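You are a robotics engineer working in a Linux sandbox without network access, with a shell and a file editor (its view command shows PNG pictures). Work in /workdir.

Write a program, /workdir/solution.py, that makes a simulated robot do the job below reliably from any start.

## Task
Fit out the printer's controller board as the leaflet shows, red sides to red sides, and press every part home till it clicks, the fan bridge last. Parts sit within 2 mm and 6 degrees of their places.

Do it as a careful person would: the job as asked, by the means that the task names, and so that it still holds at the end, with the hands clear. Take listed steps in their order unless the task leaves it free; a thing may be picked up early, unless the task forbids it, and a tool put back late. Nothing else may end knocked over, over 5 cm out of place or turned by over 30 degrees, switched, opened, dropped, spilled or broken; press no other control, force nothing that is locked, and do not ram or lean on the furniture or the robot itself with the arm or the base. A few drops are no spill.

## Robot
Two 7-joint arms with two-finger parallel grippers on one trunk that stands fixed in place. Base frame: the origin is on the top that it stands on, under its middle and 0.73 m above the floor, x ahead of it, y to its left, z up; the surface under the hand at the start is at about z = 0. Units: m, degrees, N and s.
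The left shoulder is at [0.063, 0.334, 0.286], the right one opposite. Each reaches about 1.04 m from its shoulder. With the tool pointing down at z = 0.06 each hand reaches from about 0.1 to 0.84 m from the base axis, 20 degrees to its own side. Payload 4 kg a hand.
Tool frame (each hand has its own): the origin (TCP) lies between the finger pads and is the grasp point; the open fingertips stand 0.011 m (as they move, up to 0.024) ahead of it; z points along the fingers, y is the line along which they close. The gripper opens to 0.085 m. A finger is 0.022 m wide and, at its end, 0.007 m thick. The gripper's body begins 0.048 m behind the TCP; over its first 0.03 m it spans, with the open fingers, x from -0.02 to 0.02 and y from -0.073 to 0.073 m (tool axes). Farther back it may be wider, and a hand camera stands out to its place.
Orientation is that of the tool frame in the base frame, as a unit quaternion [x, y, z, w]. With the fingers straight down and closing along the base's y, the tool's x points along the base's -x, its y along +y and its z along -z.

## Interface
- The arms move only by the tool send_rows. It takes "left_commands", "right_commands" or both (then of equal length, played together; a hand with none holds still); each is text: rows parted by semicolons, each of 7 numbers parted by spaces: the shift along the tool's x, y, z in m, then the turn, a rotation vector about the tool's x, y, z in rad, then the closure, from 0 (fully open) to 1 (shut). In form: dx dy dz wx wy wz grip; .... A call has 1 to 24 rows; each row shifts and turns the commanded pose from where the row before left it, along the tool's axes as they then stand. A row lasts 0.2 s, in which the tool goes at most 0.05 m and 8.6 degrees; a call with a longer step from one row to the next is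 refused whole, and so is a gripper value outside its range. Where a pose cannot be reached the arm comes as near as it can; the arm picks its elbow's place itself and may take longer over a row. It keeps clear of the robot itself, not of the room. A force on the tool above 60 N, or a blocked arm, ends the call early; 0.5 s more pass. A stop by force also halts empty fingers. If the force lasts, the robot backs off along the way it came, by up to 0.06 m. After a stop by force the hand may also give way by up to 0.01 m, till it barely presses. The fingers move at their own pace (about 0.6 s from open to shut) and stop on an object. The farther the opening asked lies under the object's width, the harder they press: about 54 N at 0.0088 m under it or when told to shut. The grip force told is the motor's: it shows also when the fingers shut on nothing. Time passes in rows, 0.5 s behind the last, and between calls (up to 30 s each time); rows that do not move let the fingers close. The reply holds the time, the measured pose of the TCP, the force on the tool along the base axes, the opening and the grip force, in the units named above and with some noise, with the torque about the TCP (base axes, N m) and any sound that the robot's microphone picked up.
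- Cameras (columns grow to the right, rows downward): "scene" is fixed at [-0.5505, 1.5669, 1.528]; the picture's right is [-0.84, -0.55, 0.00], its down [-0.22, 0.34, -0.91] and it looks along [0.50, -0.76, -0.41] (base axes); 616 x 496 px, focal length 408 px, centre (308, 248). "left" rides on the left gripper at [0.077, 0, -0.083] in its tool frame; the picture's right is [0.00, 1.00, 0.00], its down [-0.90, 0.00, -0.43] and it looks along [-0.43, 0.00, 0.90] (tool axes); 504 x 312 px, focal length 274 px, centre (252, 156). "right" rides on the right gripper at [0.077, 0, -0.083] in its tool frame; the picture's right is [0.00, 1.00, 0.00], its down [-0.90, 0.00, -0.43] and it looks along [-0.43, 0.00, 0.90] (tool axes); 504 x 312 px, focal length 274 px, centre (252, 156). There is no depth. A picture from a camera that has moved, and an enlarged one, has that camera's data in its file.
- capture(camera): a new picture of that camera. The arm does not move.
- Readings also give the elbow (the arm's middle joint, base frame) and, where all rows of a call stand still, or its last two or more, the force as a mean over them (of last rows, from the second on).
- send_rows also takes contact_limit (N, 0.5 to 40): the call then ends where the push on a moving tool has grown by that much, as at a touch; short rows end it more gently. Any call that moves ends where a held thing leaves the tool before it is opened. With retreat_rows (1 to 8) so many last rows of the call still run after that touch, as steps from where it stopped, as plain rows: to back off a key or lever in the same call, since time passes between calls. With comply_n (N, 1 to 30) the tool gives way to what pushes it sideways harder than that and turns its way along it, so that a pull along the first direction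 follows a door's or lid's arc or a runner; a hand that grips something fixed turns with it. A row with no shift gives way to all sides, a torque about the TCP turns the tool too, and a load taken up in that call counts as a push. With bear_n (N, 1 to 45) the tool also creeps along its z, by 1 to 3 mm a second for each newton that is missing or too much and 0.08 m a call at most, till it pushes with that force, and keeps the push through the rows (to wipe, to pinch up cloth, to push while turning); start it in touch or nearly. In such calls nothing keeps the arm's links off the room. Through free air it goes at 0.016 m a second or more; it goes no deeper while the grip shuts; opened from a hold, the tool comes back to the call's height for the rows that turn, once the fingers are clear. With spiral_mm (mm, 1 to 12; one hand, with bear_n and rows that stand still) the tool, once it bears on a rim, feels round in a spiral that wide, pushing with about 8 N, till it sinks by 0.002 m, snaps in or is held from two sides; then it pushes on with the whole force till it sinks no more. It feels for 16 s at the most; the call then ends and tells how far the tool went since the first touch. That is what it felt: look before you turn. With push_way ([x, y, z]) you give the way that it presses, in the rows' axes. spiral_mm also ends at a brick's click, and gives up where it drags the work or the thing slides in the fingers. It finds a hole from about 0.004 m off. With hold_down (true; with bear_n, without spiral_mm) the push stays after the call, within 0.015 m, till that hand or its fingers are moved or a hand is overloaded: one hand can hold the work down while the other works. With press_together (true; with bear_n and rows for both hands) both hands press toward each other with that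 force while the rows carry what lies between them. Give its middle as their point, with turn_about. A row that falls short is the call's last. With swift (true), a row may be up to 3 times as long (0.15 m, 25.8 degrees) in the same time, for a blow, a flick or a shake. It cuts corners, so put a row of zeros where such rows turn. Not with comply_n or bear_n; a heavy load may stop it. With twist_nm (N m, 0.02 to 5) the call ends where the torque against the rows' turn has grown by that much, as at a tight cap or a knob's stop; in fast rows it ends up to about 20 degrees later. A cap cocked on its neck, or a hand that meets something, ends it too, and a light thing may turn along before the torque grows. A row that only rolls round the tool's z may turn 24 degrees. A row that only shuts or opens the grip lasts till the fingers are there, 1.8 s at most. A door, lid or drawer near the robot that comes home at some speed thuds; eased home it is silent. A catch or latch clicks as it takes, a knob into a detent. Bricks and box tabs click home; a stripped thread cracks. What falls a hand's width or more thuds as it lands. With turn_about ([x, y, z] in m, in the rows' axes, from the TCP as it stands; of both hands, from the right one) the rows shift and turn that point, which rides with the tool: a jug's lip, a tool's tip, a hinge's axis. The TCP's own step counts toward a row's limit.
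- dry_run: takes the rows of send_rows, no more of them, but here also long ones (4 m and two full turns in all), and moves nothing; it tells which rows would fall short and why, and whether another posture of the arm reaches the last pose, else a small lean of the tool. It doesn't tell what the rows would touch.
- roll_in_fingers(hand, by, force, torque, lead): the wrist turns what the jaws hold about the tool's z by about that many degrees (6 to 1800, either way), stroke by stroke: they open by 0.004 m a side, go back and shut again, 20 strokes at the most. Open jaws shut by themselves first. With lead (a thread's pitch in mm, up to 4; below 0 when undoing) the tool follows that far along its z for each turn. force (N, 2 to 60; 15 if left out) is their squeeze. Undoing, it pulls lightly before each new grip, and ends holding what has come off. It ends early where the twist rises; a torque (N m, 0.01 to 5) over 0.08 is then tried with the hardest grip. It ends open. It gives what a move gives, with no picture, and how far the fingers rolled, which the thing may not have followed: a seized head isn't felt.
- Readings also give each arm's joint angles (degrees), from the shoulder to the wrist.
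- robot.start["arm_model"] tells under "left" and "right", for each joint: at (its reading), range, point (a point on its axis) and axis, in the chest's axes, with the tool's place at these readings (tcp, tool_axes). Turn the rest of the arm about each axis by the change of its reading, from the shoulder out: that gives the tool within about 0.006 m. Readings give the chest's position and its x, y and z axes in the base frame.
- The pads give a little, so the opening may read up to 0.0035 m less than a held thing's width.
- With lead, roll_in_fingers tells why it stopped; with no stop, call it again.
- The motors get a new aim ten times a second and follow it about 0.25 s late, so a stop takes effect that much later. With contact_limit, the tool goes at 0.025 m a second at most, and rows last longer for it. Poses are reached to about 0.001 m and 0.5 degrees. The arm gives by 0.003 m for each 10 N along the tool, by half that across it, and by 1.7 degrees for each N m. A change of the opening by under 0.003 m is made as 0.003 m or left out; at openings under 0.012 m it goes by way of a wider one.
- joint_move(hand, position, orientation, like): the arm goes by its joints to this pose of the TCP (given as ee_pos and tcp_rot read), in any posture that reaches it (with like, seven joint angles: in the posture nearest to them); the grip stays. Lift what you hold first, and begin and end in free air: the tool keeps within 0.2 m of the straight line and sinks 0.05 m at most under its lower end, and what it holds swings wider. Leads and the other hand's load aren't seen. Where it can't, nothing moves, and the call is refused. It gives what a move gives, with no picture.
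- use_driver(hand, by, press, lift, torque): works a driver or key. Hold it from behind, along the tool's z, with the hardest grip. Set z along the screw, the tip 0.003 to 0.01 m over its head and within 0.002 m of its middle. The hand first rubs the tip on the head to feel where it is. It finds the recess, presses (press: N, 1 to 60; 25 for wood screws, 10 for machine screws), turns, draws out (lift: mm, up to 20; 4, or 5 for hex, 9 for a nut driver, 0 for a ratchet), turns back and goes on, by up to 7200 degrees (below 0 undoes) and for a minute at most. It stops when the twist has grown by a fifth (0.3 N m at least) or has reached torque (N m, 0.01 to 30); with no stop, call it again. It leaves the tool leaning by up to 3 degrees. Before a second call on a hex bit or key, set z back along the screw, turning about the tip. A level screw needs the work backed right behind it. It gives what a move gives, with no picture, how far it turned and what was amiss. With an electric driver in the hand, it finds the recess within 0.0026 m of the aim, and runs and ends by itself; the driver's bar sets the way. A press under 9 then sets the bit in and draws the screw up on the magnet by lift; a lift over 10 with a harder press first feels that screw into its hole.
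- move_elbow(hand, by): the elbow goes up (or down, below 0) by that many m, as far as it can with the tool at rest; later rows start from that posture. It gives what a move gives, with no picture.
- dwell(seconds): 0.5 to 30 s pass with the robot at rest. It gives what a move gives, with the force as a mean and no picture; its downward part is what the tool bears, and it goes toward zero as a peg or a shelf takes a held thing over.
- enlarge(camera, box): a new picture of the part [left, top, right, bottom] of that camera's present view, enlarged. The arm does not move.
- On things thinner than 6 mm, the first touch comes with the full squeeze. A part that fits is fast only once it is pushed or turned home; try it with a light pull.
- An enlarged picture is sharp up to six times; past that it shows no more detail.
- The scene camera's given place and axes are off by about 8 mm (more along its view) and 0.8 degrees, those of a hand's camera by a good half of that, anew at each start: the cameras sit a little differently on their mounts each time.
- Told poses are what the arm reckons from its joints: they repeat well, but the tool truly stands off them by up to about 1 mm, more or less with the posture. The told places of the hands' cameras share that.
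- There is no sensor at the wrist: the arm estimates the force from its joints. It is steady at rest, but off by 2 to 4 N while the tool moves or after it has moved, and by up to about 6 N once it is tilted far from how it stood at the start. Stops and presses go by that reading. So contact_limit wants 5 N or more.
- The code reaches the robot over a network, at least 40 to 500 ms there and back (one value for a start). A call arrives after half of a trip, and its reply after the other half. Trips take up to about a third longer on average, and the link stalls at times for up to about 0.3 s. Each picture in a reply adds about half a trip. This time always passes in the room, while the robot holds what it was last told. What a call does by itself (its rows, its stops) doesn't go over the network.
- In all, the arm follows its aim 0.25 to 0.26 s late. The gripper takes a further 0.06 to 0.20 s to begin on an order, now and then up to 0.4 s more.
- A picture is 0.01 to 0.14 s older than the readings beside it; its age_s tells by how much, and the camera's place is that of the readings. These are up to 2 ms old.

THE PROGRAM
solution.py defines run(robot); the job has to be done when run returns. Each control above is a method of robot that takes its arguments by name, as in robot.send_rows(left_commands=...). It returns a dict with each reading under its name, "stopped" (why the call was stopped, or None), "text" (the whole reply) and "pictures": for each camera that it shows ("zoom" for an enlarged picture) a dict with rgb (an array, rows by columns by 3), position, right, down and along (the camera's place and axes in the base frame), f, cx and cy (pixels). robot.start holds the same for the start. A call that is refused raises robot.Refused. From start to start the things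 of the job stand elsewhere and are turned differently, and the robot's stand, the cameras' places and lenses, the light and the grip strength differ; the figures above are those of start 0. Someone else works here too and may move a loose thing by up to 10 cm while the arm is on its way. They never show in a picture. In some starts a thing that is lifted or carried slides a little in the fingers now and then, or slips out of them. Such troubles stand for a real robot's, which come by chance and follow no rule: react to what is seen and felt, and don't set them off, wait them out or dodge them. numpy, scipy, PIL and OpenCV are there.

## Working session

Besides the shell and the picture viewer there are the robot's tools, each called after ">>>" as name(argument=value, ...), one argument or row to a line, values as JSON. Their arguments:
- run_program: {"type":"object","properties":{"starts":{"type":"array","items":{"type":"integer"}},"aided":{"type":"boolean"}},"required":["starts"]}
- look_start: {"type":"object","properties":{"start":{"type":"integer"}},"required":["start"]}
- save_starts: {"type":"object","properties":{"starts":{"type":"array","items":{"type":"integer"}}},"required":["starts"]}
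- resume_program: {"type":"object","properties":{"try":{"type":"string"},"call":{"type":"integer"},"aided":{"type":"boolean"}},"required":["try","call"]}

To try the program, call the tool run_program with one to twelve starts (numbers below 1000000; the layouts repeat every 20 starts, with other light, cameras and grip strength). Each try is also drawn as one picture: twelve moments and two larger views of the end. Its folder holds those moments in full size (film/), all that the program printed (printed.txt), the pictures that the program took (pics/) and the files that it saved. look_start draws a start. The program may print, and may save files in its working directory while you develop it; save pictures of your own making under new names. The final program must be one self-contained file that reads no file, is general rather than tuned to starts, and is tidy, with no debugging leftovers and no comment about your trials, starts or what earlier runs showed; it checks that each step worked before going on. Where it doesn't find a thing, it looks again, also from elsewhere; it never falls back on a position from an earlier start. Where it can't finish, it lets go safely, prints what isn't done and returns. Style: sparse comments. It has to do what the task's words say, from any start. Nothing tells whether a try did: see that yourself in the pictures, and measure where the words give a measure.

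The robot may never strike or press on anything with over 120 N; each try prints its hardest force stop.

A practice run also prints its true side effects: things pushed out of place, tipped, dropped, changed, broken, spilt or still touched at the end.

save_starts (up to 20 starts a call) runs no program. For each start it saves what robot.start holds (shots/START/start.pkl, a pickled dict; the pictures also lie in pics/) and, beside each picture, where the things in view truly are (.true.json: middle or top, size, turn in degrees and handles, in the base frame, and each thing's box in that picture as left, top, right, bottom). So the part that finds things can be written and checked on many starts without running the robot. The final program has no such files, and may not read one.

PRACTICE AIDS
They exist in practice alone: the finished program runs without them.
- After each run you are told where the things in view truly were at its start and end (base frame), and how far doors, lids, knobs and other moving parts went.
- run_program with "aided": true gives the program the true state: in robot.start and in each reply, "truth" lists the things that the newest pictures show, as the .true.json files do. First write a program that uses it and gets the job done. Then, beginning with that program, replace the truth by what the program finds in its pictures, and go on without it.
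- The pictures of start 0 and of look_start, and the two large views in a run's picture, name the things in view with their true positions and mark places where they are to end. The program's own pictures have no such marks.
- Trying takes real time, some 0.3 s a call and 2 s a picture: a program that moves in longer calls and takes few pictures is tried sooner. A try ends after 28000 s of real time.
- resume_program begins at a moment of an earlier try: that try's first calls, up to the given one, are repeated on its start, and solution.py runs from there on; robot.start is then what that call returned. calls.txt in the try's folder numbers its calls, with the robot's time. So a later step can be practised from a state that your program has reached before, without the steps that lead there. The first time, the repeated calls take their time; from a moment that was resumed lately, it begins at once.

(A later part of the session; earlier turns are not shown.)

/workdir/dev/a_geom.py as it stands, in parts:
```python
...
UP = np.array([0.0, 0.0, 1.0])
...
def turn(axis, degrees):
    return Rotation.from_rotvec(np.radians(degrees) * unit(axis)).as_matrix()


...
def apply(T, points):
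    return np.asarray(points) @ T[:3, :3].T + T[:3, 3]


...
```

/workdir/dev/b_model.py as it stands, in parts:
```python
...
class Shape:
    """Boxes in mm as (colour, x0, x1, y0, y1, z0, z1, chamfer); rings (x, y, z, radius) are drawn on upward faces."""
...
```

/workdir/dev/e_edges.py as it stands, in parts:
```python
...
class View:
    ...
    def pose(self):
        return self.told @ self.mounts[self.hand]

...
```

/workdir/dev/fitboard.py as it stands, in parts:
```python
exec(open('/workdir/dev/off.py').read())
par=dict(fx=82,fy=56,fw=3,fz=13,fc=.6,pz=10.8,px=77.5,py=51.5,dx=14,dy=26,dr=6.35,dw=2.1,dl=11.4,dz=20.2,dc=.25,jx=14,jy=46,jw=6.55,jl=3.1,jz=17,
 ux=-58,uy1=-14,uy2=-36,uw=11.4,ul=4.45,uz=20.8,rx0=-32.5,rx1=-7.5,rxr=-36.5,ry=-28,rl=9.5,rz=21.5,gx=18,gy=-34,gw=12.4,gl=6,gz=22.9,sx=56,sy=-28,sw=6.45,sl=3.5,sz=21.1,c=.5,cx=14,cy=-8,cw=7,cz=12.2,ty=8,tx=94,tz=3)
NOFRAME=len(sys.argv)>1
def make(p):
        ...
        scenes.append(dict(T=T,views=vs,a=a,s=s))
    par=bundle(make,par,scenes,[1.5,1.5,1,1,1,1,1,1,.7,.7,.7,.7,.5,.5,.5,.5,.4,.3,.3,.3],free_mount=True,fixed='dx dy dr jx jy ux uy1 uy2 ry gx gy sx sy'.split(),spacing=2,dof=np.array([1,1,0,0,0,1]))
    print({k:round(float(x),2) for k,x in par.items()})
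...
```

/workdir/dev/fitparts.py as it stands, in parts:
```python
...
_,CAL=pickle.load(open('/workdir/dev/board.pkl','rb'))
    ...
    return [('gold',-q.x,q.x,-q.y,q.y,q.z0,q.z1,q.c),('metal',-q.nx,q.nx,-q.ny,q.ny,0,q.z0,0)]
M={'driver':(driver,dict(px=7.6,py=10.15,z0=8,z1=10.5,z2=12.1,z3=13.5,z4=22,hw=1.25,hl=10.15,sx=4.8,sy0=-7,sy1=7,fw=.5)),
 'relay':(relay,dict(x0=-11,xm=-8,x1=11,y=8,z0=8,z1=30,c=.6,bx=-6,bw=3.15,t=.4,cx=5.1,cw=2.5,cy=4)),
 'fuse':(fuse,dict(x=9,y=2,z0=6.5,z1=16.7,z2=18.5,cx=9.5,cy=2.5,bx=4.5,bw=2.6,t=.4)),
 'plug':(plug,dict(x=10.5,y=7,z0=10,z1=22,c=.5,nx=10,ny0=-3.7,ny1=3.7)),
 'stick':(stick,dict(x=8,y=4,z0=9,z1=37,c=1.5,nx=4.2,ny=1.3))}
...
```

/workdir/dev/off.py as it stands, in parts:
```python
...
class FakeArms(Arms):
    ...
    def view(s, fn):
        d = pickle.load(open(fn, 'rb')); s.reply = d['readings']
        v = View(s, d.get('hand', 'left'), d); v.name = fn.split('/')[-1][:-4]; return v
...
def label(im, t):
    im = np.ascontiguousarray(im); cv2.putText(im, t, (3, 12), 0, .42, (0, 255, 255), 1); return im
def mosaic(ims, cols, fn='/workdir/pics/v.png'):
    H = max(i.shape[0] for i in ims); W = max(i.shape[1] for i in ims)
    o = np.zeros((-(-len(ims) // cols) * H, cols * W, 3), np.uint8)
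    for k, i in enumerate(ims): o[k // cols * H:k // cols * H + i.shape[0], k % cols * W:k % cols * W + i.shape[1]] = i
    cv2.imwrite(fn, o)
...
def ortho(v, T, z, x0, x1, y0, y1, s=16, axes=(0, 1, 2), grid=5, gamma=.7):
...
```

View /workdir/pics/v.png

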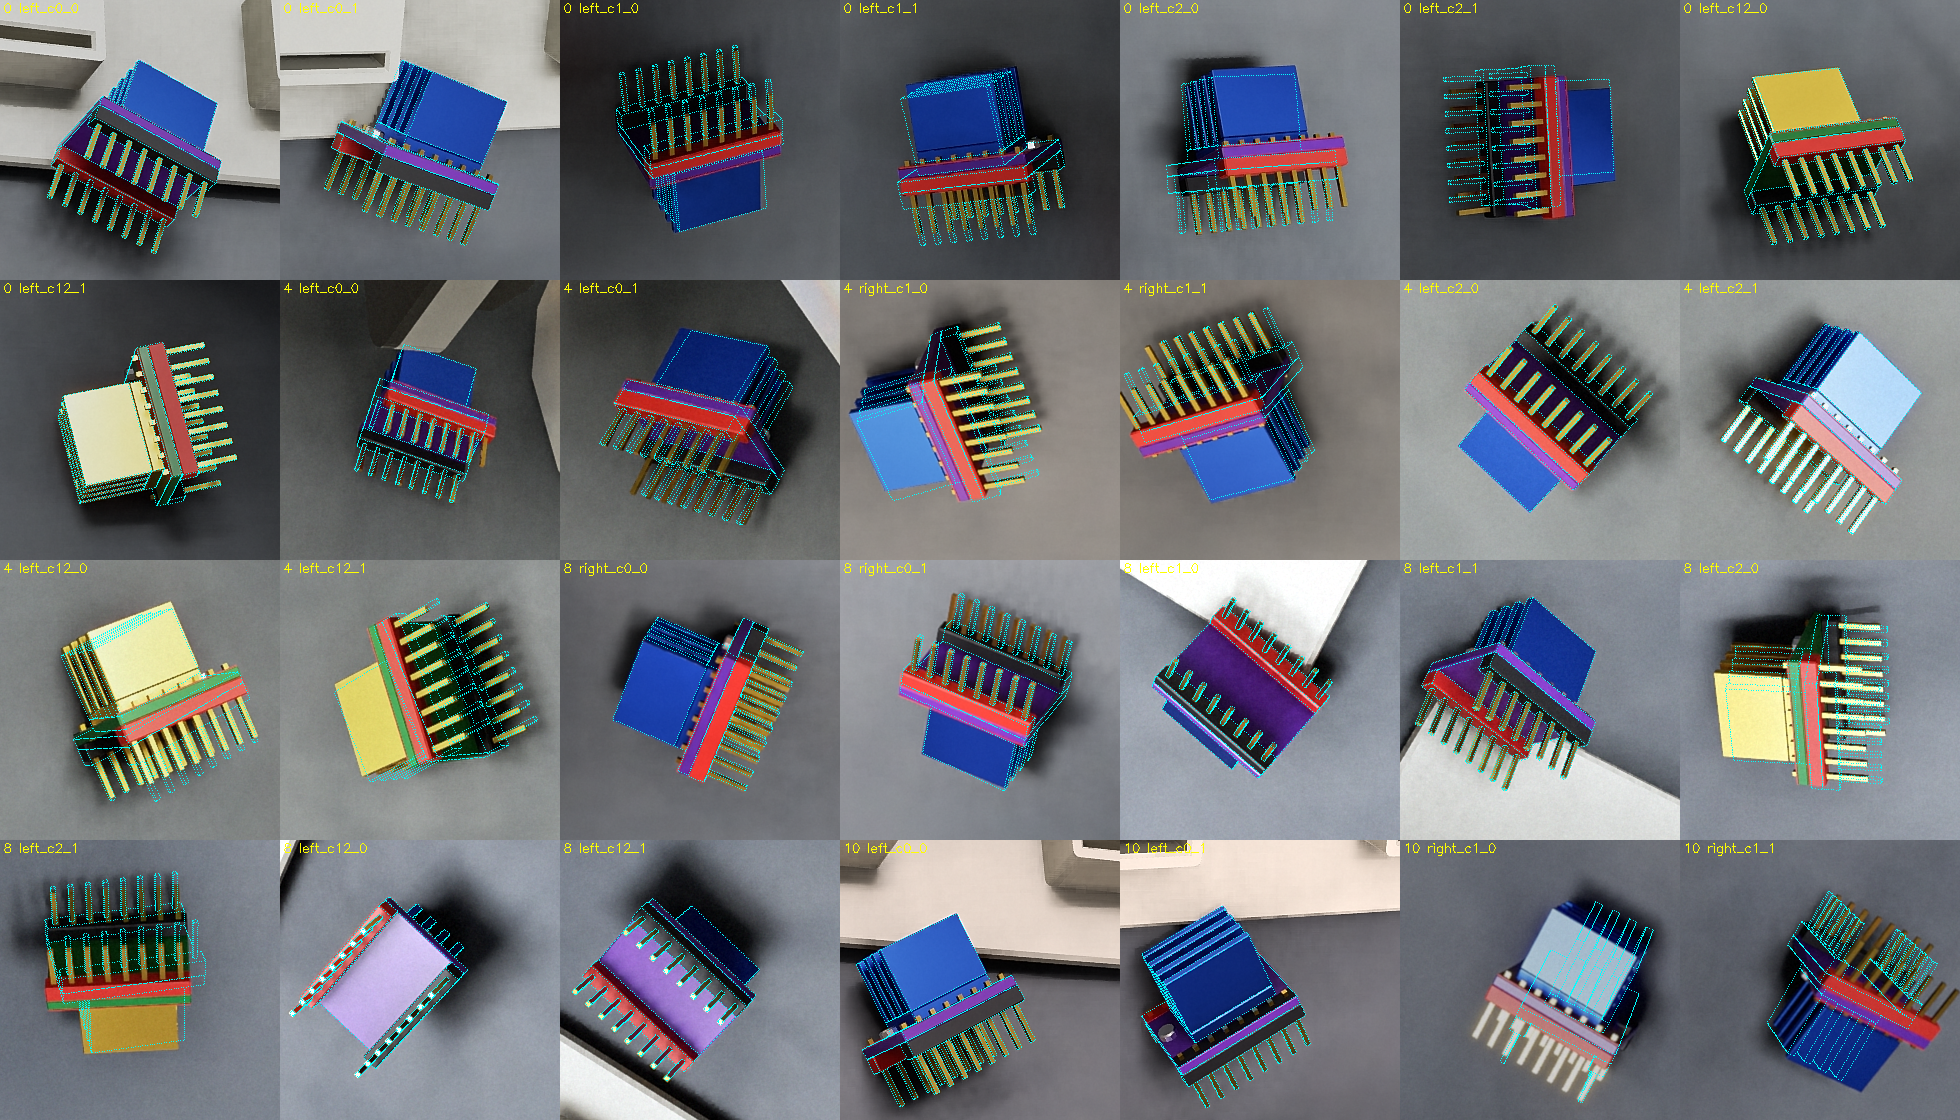

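```bash
cd /workdir && sed -i "s/z0=8,z1=10.5,z2=12.1,z3=13.5,z4=22,hw=1.25,hl=10.15,sx=4.8,sy0=-7,sy1=7,fw=.5/z0=6,z1=8.5,z2=10.1,z3=12.1,z4=22,hw=1.25,hl=10.15,sx=4.8,sy0=-6,sy1=8,fw=.57/" dev/fitparts.py && python3 dev/fitparts.py driver; cp pics/v.png pics/v1.png; for k in relay fuse plug stick; do python3 dev/fitparts.py $k; cp pics/v.png pics/$k.png; done; python3 - <<'E'
import cv2,numpy as np
cv2.imwrite('/workdir/pics/v.png',np.vstack([cv2.imread(f'/workdir/pics/{k}.png')[:280*n] for k,n in (('relay',1),('fuse',2),('plug',1),('stick',1))]))
E
```

```text
0 blue motor driver 100 100 [-0.3 -0.  -0.4] 185.0 0.87 2.6 0.2
0 blue motor driver 103 103 [ 0.  -0.1 -0.4] 229.0 0.86 2.9 0.21
0 blue motor driver 103 103 [ 0.1 -0.2 -0.3] 187.0 0.89 3.9 0.19
0 gold motor driver 103 103 [-0.2 -0.  -0.6] 233.0 0.84 3.5 0.21
4 blue motor driver 103 102 [-0.1  0.1  0.2] 128.0 0.82 2.9 0.2
4 blue motor driver 103 103 [ 0.3  0.  -0.5] 221.0 0.84 3.6 0.2
4 blue motor driver 103 104 [-0.8 -1.1 -0.3] 164.0 0.86 2.2 0.2
4 gold motor driver 103 103 [-0.8 -0.7 -0.1] 227.0 0.86 2.9 0.2
8 blue motor driver 103 103 [ 0.7  0.2 -0.2] 202.0 0.84 1.9 0.18
8 blue motor driver 127 127 [ 0.5 -0.4 -0.6] 127.0 0.55 1.6 0.19
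8 gold motor driver 103 103 [ 0.2 -0.5 -0.1] 158.0 0.86 4.8 0.18
8 blue motor driver 180 179 [ 0.1 -0.6 -0.5] 17.0 0.84 5.0 0.18
10 blue motor driver 81 81 [ 0.5  0.6 -0.9] 216.0 0.87 4.2 0.19
10 blue motor driver 103 106 [ 0.2  0.2 -0.7] -40.0 0.35 0.7 0.18
10 blue motor driver 103 103 [ 0.5  0.5 -0.4] 207.0 0.8 0.6 0.18
10 gold motor driver 103 103 [-0.  -0.5 -0.2] 243.0 0.83 1.0 0.18
11 blue motor driver 180 167 [-0.6 -0.6 -1.1] -40.0 0.5 2.2 0.19
11 blue motor driver 180 173 [-1.3  0.1 -1.4] 131.0 0.61 1.7 0.18
11 blue motor driver 103 103 [-0.5  0.1 -1. ] 113.0 0.83 4.1 0.18
11 gold motor driver 103 103 [-0.6 -0.2 -1.2] 94.0 0.58 1.7 0.19
12 blue motor driver 103 103 [-0.   0.3 -0.2] 215.0 0.85 2.7 0.18
12 blue motor driver 103 104 [-0.6 -0.2 -0.9] 197.0 0.86 3.6 0.18
12 gold motor driver 171 171 [-0.6 -0.5 -0.8] 144.0 0.87 1.6 0.18
13 blue motor driver 103 104 [0.3 0.4 0.3] 107.0 0.61 4.0 0.2
13 blue motor driver 103 103 [-0.4 -0.5  0.1] 192.0 0.85 1.1 0.2
13 blue motor driver 0 8 [ 0.5  0.2 -0.6] 108.0 0.54 1.6 0.18
13 gold motor driver 103 104 [-0.1 -0.1 -0.4] 94.0 0.84 4.1 0.19
18 blue motor driver 171 168 [ 0.   2.  -1.1] 71.0 0.46 1.2 0.18
18 blue motor driver 103 104 [-0.7 -0.1 -0.2] 236.0 0.74 2.8 0.19
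18 gold motor driver 103 103 [-0.2  0.8 -0.5] 149.0 0.82 4.0 0.19
18 blue motor driver 103 103 [ 0.3  0.1 -0.5] 213.0 0.81 2.8 0.19
median 0.08198130084465177 support 0.8024713249624492
{'px': 7.47, 'py': 10.07, 'z0': 6.0, 'z1': 8.55, 'z2': 10.18, 'z3': 12.12, 'z4': 21.95, 'hw': 1.1, 'hl': 10.14, 'sx': 4.73, 'sy0': -5.92, 'sy1': 7.89, 'fw': 0.47}
0 grey relay 90 90 [ 0.1 -0.4 -1.4] 253.0 0.79 5.3 0.15
4 grey relay 90 79 [-0.7 -0.9 -0.9] 106.0 0.45 9.6 0.13
8 grey relay 90 90 [ 0.7  0.1 -1.5] 210.0 0.79 12.5 0.13
10 grey relay 90 90 [-0.2 -0.2 -1.1] 42.0 0.75 7.7 0.14
11 grey relay 90 89 [ 1.8 -0.8  0.1] 302.0 0.42 5.4 0.16
12 grey relay 90 90 [-0.4 -0.1 -1.3] 138.0 0.79 6.1 0.16
13 grey relay 90 90 [-0.3  0.4 -0.6] 184.0 0.75 7.7 0.16
18 grey relay 90 90 [-0.3  1.1 -1.3] 469.0 0.78 5.4 0.15
median 0.0531600712833152 support 0.8090589423112979
{'x0': -10.88, 'xm': -7.89, 'x1': 11.14, 'y': 8.06, 'z0': 7.91, 'z1': 29.95, 'c': 0.87, 'bx': -6.36, 'bw': 3.1, 't': 0.4, 'cx': 5.09, 'cw': 2.43, 'cy': 4.31}
0 red fuse 180 179 [ 0.2  0.2 -2.1] 143.0 0.7 7.8 0.15
0 blue fuse 87 86 [ 0.6 -0.2 -0.8] 243.0 0.73 12.2 0.15
4 red fuse 146 142 [ 0.3  0.6 -0.9] 118.0 0.59 6.4 0.15
4 blue fuse 87 86 [ 0.1  0.4 -0. ] 244.0 0.66 10.8 0.15
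8 red fuse 87 87 [-0.4  0.5  0.6] 192.0 0.74 7.1 0.14
8 blue fuse 87 85 [-0.   0.5 -0.6] 243.0 0.74 9.0 0.14
10 red fuse 87 85 [ 0.1 -0.2 -0. ] 241.0 0.71 3.6 0.15
10 blue fuse 180 177 [-0.1  0.6 -0.1] 119.0 0.71 4.7 0.15
11 red fuse 87 90 [-0.7 -0.4 -1.3] 212.0 0.69 17.6 0.15
11 blue fuse 87 76 [-0.2 -0.1 -0.4] 238.0 0.62 12.4 0.15
12 red fuse 87 87 [-0.   0.4 -0.6] 264.0 0.76 5.2 0.16
12 blue fuse 87 86 [-0.3  0.   0.2] 233.0 0.78 3.4 0.15
13 red fuse 87 86 [ 0.7 -0.1 -0.5] 221.0 0.74 9.7 0.15
13 blue fuse 87 87 [0.2 0.5 0. ] 260.0 0.73 3.9 0.15
18 red fuse 87 90 [-0.   0.7 -0.6] 239.0 0.76 3.5 0.16
18 blue fuse 87 90 [-0.8  0.7 -0.3] 244.0 0.79 6.7 0.15
median 0.08557904810135375 support 0.8127447434245118
{'x': 9.04, 'y': 2.01, 'z0': 6.7, 'z1': 16.64, 'z2': 19.04, 'cx': 9.24, 'cy': 2.19, 'bx': 4.59, 'bw': 2.67, 't': 0.06}
0 green terminal plug 90 84 [-0.7 -0.1 -1.9] 440.0 0.64 4.2 0.16
4 green terminal plug 90 64 [-1.1 -0.8 -0.7] 462.0 0.4 1.8 0.15
8 green terminal plug 90 81 [ 0.9  0.1 -0.9] 431.0 0.63 5.4 0.15
10 green terminal plug 90 92 [-0.4  0.3 -1.2] 423.0 0.7 5.3 0.15
11 green terminal plug 90 84 [ 0.2 -1.5 -2. ] 460.0 0.58 10.5 0.14
12 green terminal plug 90 88 [-0.3 -0.5 -1.3] 437.0 0.66 4.6 0.15
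13 green terminal plug 90 82 [-0.5 -0.1 -0.4] 440.0 0.59 10.4 0.15
18 green terminal plug 90 94 [-0.2  0.7 -1.4] 449.0 0.68 10.0 0.16
median 0.03407780659364125 support 0.9109399227808669
{'x': 10.52, 'y': 6.96, 'z0': 8.35, 'z1': 21.31, 'c': 0.62, 'nx': 10.05, 'ny0': -3.42, 'ny1': 3.48}
0 memory stick 0 0 [-0.3 -0.3 -1.2] 333.0 0.73 2.2 0.07
4 memory stick 0 0 [-0.5  0.4 -2.1] 298.0 0.6 14.7 0.06
8 memory stick 0 22 [ 0.  -1.   1.7] 362.0 0.2 11.9 0.06
10 memory stick 0 1 [-0.5 -0.3 -1.3] 284.0 0.59 6.3 0.06
11 memory stick 0 13 [ 1.1  1.7 -1.3] 286.0 0.24 3.7 0.06
13 memory stick 0 0 [ 0.3 -0.2 -1.9] 311.0 0.63 4.6 0.07
18 memory stick 0 4 [-0.3  0.6 -2. ] 302.0 0.58 9.6 0.07
median 0.026657444432812843 support 0.9095243833448695
{'x': 7.97, 'y': 3.73, 'z0': 7.75, 'z1': 38.0, 'c': 1.62, 'nx': 4.27, 'ny': 0.99}
```

View /workdir/pics/v.png

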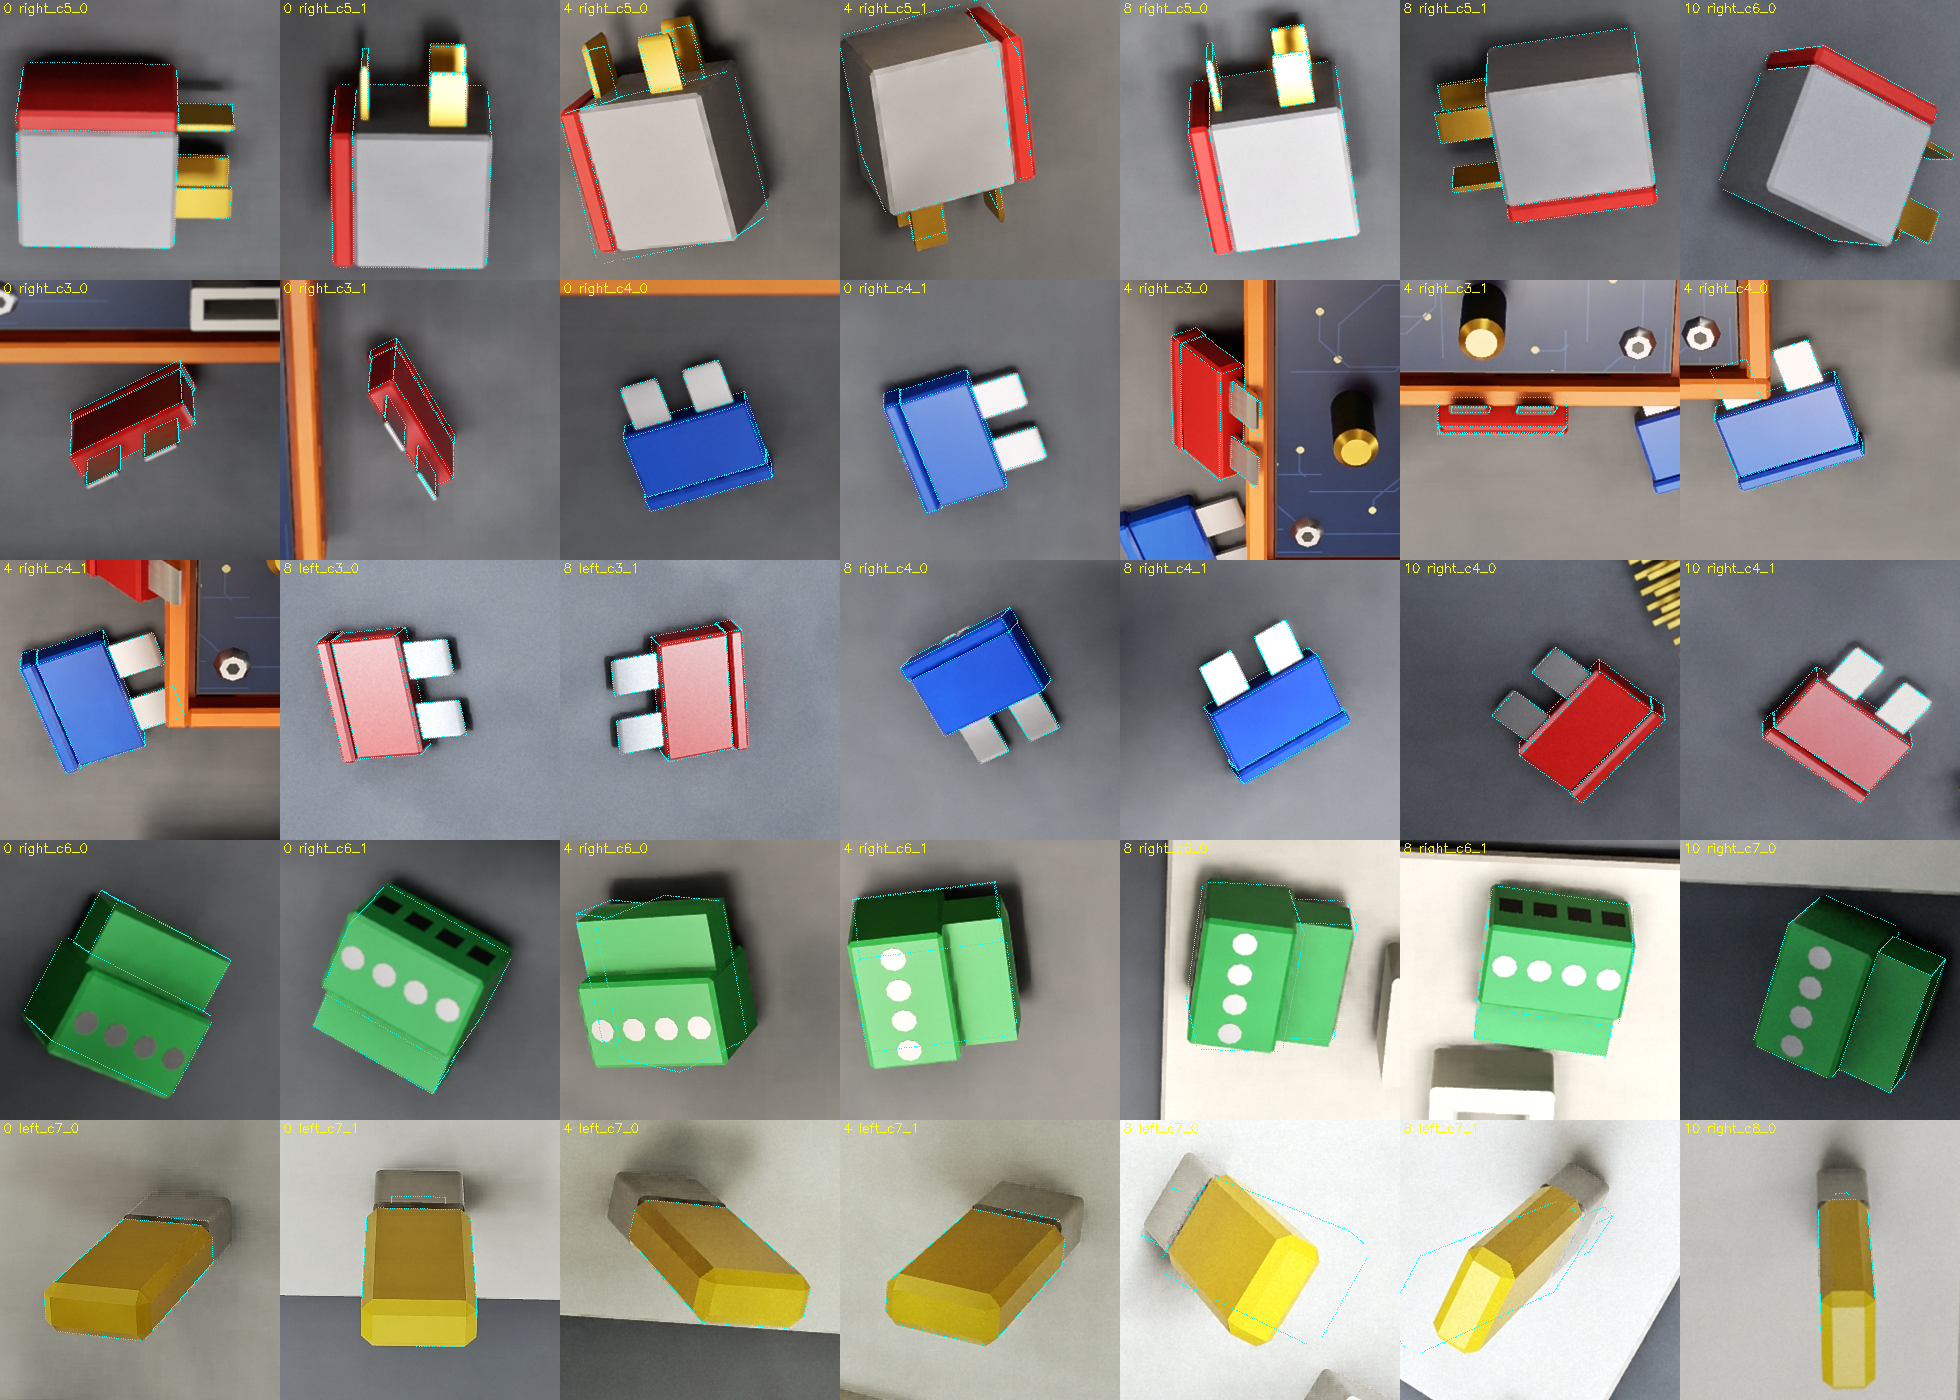

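```bash
cd /workdir && cat > /tmp/c1.py <<'E'
sys_argv=None
exec(open('/workdir/dev/fitparts.py').read().split("if __name__")[0])
for k in ('driver','relay','plug','fuse'):
    par,sc=pickle.load(open(f'/workdir/dev/{k}.pkl','rb')); sh=Shape(M[k][0](par))
    print(k,np.array([apply(T,sh.corners)[:,2].min()*1000 for s,n,T,c in sc]).round(1))
ims=[]
for s in (4,13):
    D=f'/workdir/runs/009_start{s}/'; a=FakeArms(D,CAL[s][1])
    for t in pickle.load(open(D+'truth.pkl','rb')):
        if 'holder' in t['name']:
            T=pose(np.array(t['centre'])*[1,1,0],turn(UP,t['yaw']))
            for f in sorted(glob.glob(D+f"*_c{t['id']}_?.pkl")): ims.append(label(ortho(a.view(f),T,16,-50,50,-80,80,4.8,grid=10,gamma=1.6),t['name']))
mosaic(ims,4)
E
python3 /tmp/c1.py
```

```text
driver [ 4.2 -0.1 -0.  -0.3  0.5 -0.4 -0.1  0.2 -0.  -0.5  0.1  0.  -0.6 -5.1 -0.2 -0.  -2.6 -2.2 -0.7 -2.4 -0.1 -0.9 -0.1  0.3  0.3 10.4 -0.1 -1.   0.  -0.3 -0.1]
relay [-1.3 -3.2 -1.1 -0.7 -3.2 -0.9  4.3 -0.8]
plug [-2.6 -1.8  3.4 -0.1 -2.4 -0.7 -1.  -0.7]
fuse [-2.3 -1.1 -0.4 -0.6  0.6 -0.5 -0.3 -0.3 -1.2 -1.7 -0.3  0.6 -0.6 -0.2 -0.8 11.1]
```

View /workdir/pics/v.png

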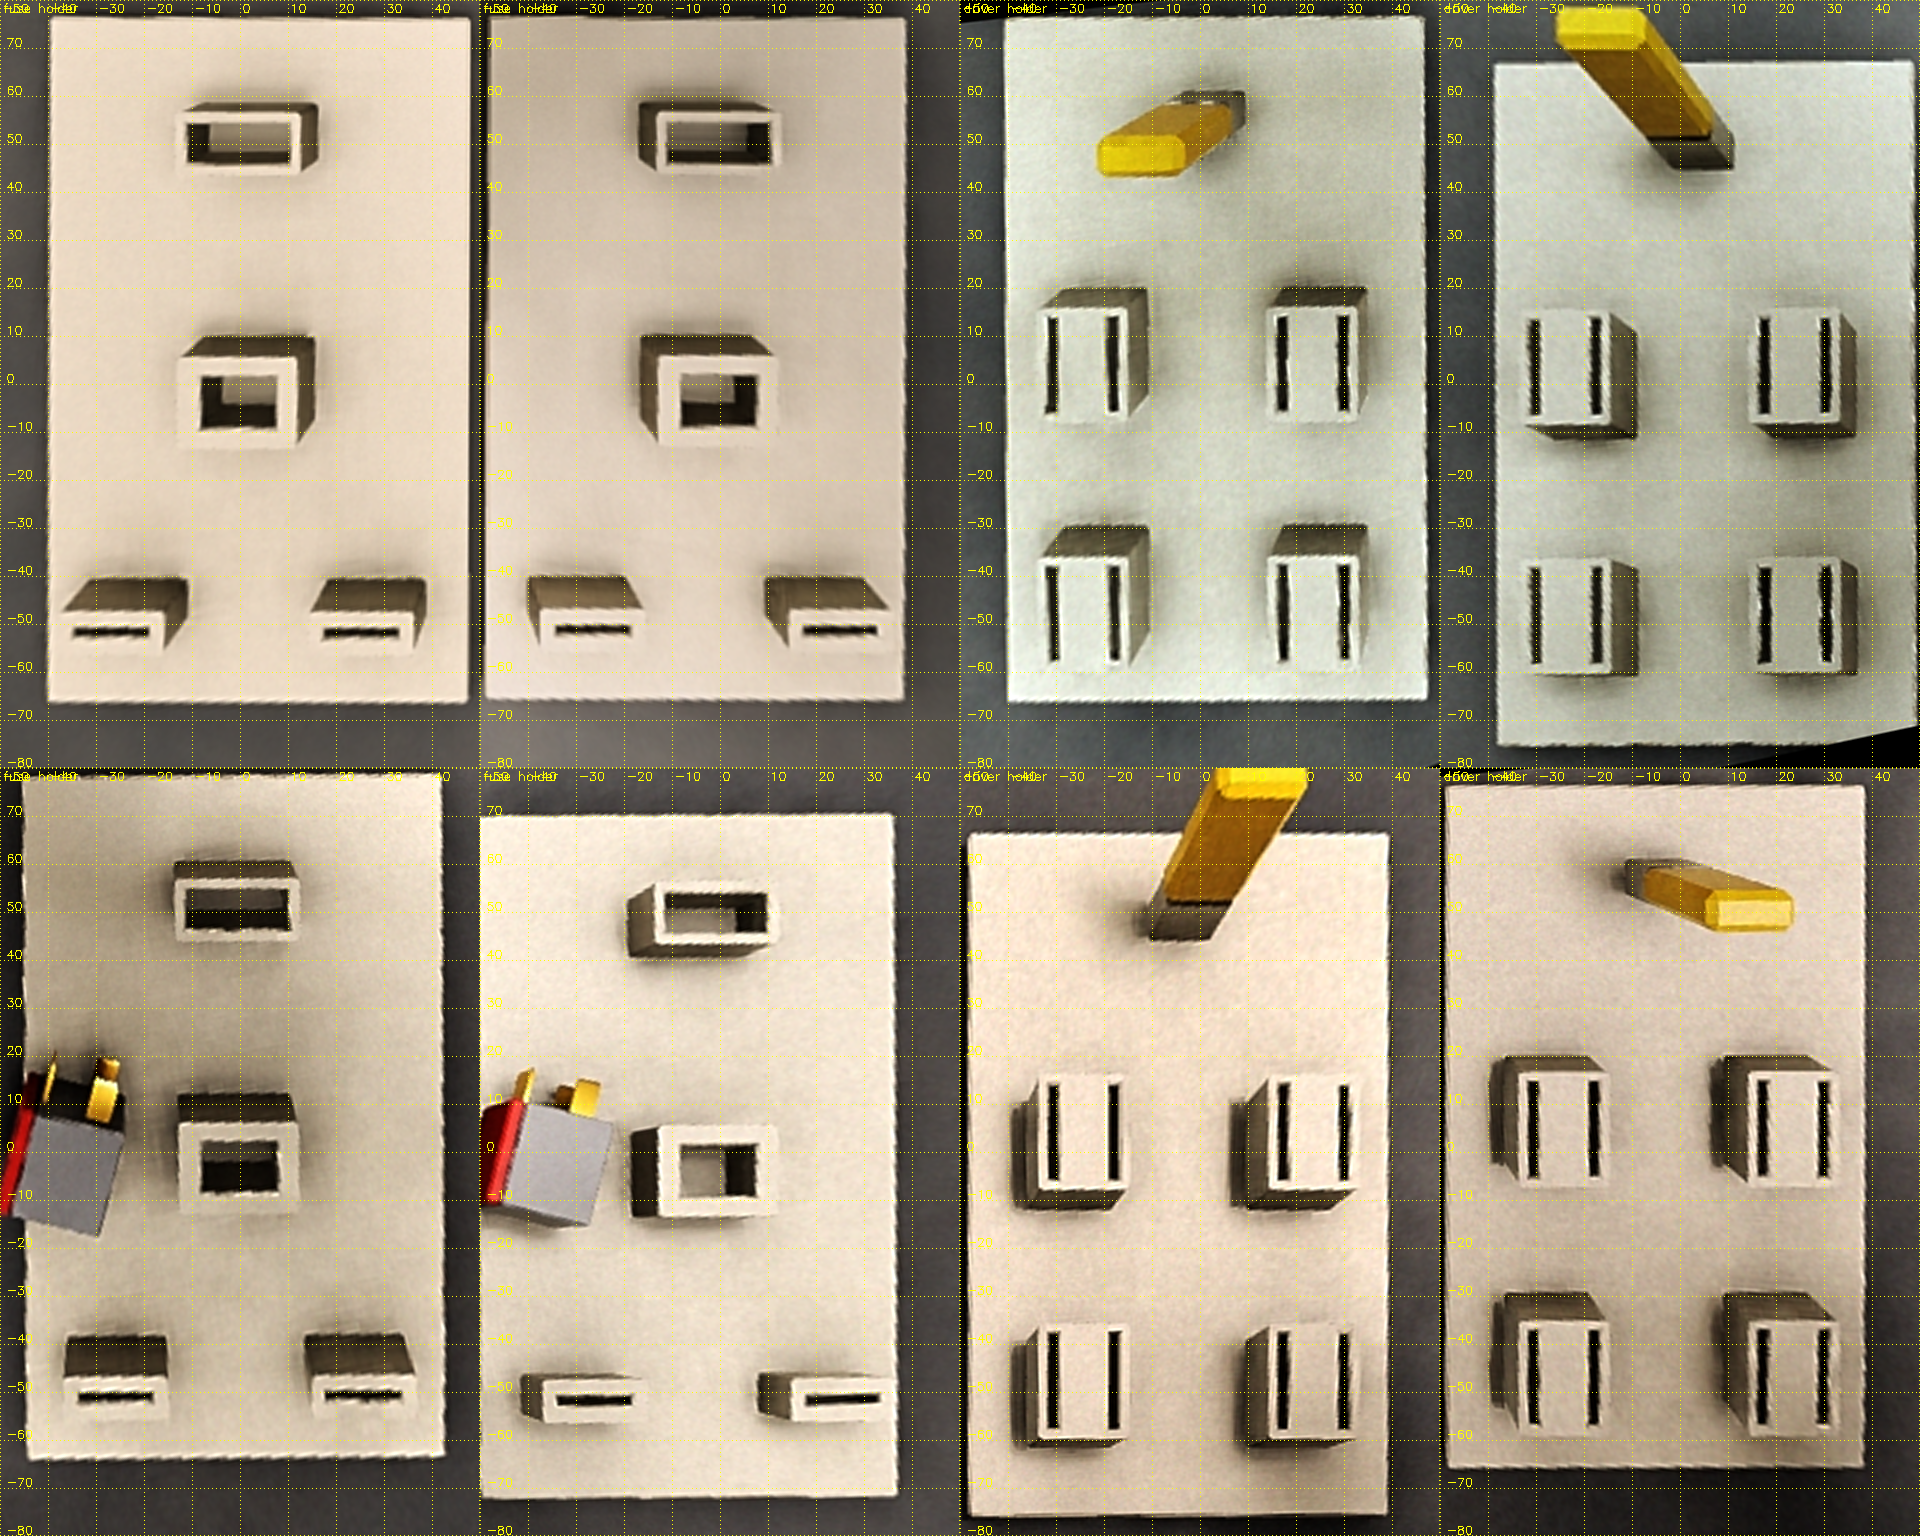

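```bash
cd /workdir && python3 - <<'E'
s=open('/workdir/dev/fitboard.py').read()
a=s.index('par=dict('); b=s.index('NOFRAME=')
s=s[:a]+'''par=dict(fx=83,fy=56,fw=3,fz=14.6,fc=.8,pz=11.6,px=79,py=52,dx=14,dy=26,dr=6.35,dw=2.2,dl=11.4,dz=20.7,dc=.25,jx=14,jy=46,jw=6.6,jl=3.1,jz=17.6,
 ux=-58,uy1=-14,uy2=-36,uw=11.4,ul=4.45,uz=21.2,rx0=-32.5,rx1=-7.5,rxr=-36.5,ry=-28,rl=9.5,rz=21.9,gx=18,gy=-34,gw=12.4,gl=6,gz=23.3,sx=56,sy=-28,sw=6.4,sl=3.5,sz=21.6,c=.35,cx=14,cy=-8,cw=7,cz=12.8,ty=8.4,tx=97.5,tz=4)
'''+s[b:]
s=s.replace("fixed='dx ","fixed='pz dz jz dx ")
s+='''
    sc=scenes[6]; V=[v for v in sc['views'] if v.name[-2:]=='_1']
    mosaic([label(ortho(v,sc['T'],z,58,78,16,36,14),v.name) for z in (22,24) for v in V[:7]]+[label(ortho(v,sc['T'],4,80,100,-10,10,14),v.name) for v in V[:7]],7)
'''
open('/workdir/dev/fitboard.py','w').write(s)
E
python3 dev/fitboard.py | tail -10
```

```text
median 0.117635374438773 support 0.7866343455419205
{'fx': 82.96, 'fy': 55.98, 'fw': 2.9, 'fz': 14.98, 'fc': 1.38, 'pz': 11.6, 'px': 78.87, 'py': 52.47, 'dx': 14.0, 'dy': 26.0, 'dr': 6.35, 'dw': 2.2, 'dl': 11.39, 'dz': 20.7, 'dc': 0.21, 'jx': 14.0, 'jy': 46.0, 'jw': 6.61, 'jl': 3.12, 'jz': 17.6, 'ux': -58.0, 'uy1': -14.0, 'uy2': -36.0, 'uw': 11.39, 'ul': 4.44, 'uz': 21.25, 'rx0': -32.58, 'rx1': -7.49, 'rxr': -36.5, 'ry': -28.0, 'rl': 9.52, 'rz': 21.94, 'gx': 18.0, 'gy': -34.0, 'gw': 12.43, 'gl': 5.98, 'gz': 23.31, 'sx': 56.0, 'sy': -28.0, 'sw': 6.4, 'sl': 3.51, 'sz': 21.5, 'c': 0.36, 'cx': 14.03, 'cy': -8.02, 'cw': 6.91, 'cz': 12.83, 'ty': 8.6, 'tx': 98.73, 'tz': 5.11}
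0 [260.245 174.811   0.   ] -90.01209635724742 0.7700012245646359 [0.129 0.059 0.132 0.396 0.335 0.323] [ 1.071  0.031 -6.177  3.872 -3.955  6.399] [ 3.118 -3.047  3.733 -6.585 -5.646  0.392]
4 [259.766  74.689   0.001] -89.9688535581539 0.7938500935314038 [0.2   0.098 0.154 0.457 0.67  0.292] [-1.293  0.624  6.473  1.62   1.817 -6.97 ] [ 6.173 -0.855  2.181 -9.249 -0.668 -2.78 ]
8 [260.378 224.784   0.   ] -90.05379680634519 0.788968251961595 [0.131 0.158 0.151 0.768 0.432 0.377] [ 4.135  1.913 -1.     2.932 -2.493 -0.585] [-1.784  0.717 -4.761 -1.109  6.235  3.663]
10 [260.452 -25.337  -0.001] -90.04290415646182 0.7371406755608327 [0.244 0.184 0.252 0.621 0.928 0.277] [ 4.373 -2.019 -6.84   4.441  7.986 -6.956] [-4.58  -1.69  -2.922  3.688  1.492  7.737]
11 [260.076 -25.444   0.   ] -89.99531177239722 0.7936904173657392 [0.155 0.123 0.162 0.385 0.639 0.25 ] [ 1.434  2.278  3.493  0.959 -2.195 -4.291] [-1.124 -2.768 -1.452  3.761  1.37   7.78 ]
12 [260.08   75.093  -0.   ] -90.07680774831955 0.8167228105597727 [0.13  0.154 0.141 0.499 0.443 0.297] [ 1.992 -1.614 -1.394  1.062  0.599 -0.364] [ 2.294 -1.258 -1.492  8.375 -1.874 -1.491]
13 [260.124  75.139   0.   ] -89.97246903147254 0.8065210829793457 [0.089 0.094 0.175 0.326 0.256 0.28 ] [-0.448 -2.984  4.754 -6.952 -4.833  1.121] [ 4.083 -4.445 -1.97   7.748 -2.195 -4.607]
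18 [260.163 -24.671  -0.   ] -89.96656785239983 0.7861802078120392 [0.14  0.146 0.205 0.557 0.375 0.252] [-0.989  4.781  3.731  0.633  5.569 -3.03 ] [ 6.94  -4.261  4.128 -2.248 -0.619  6.396]
```

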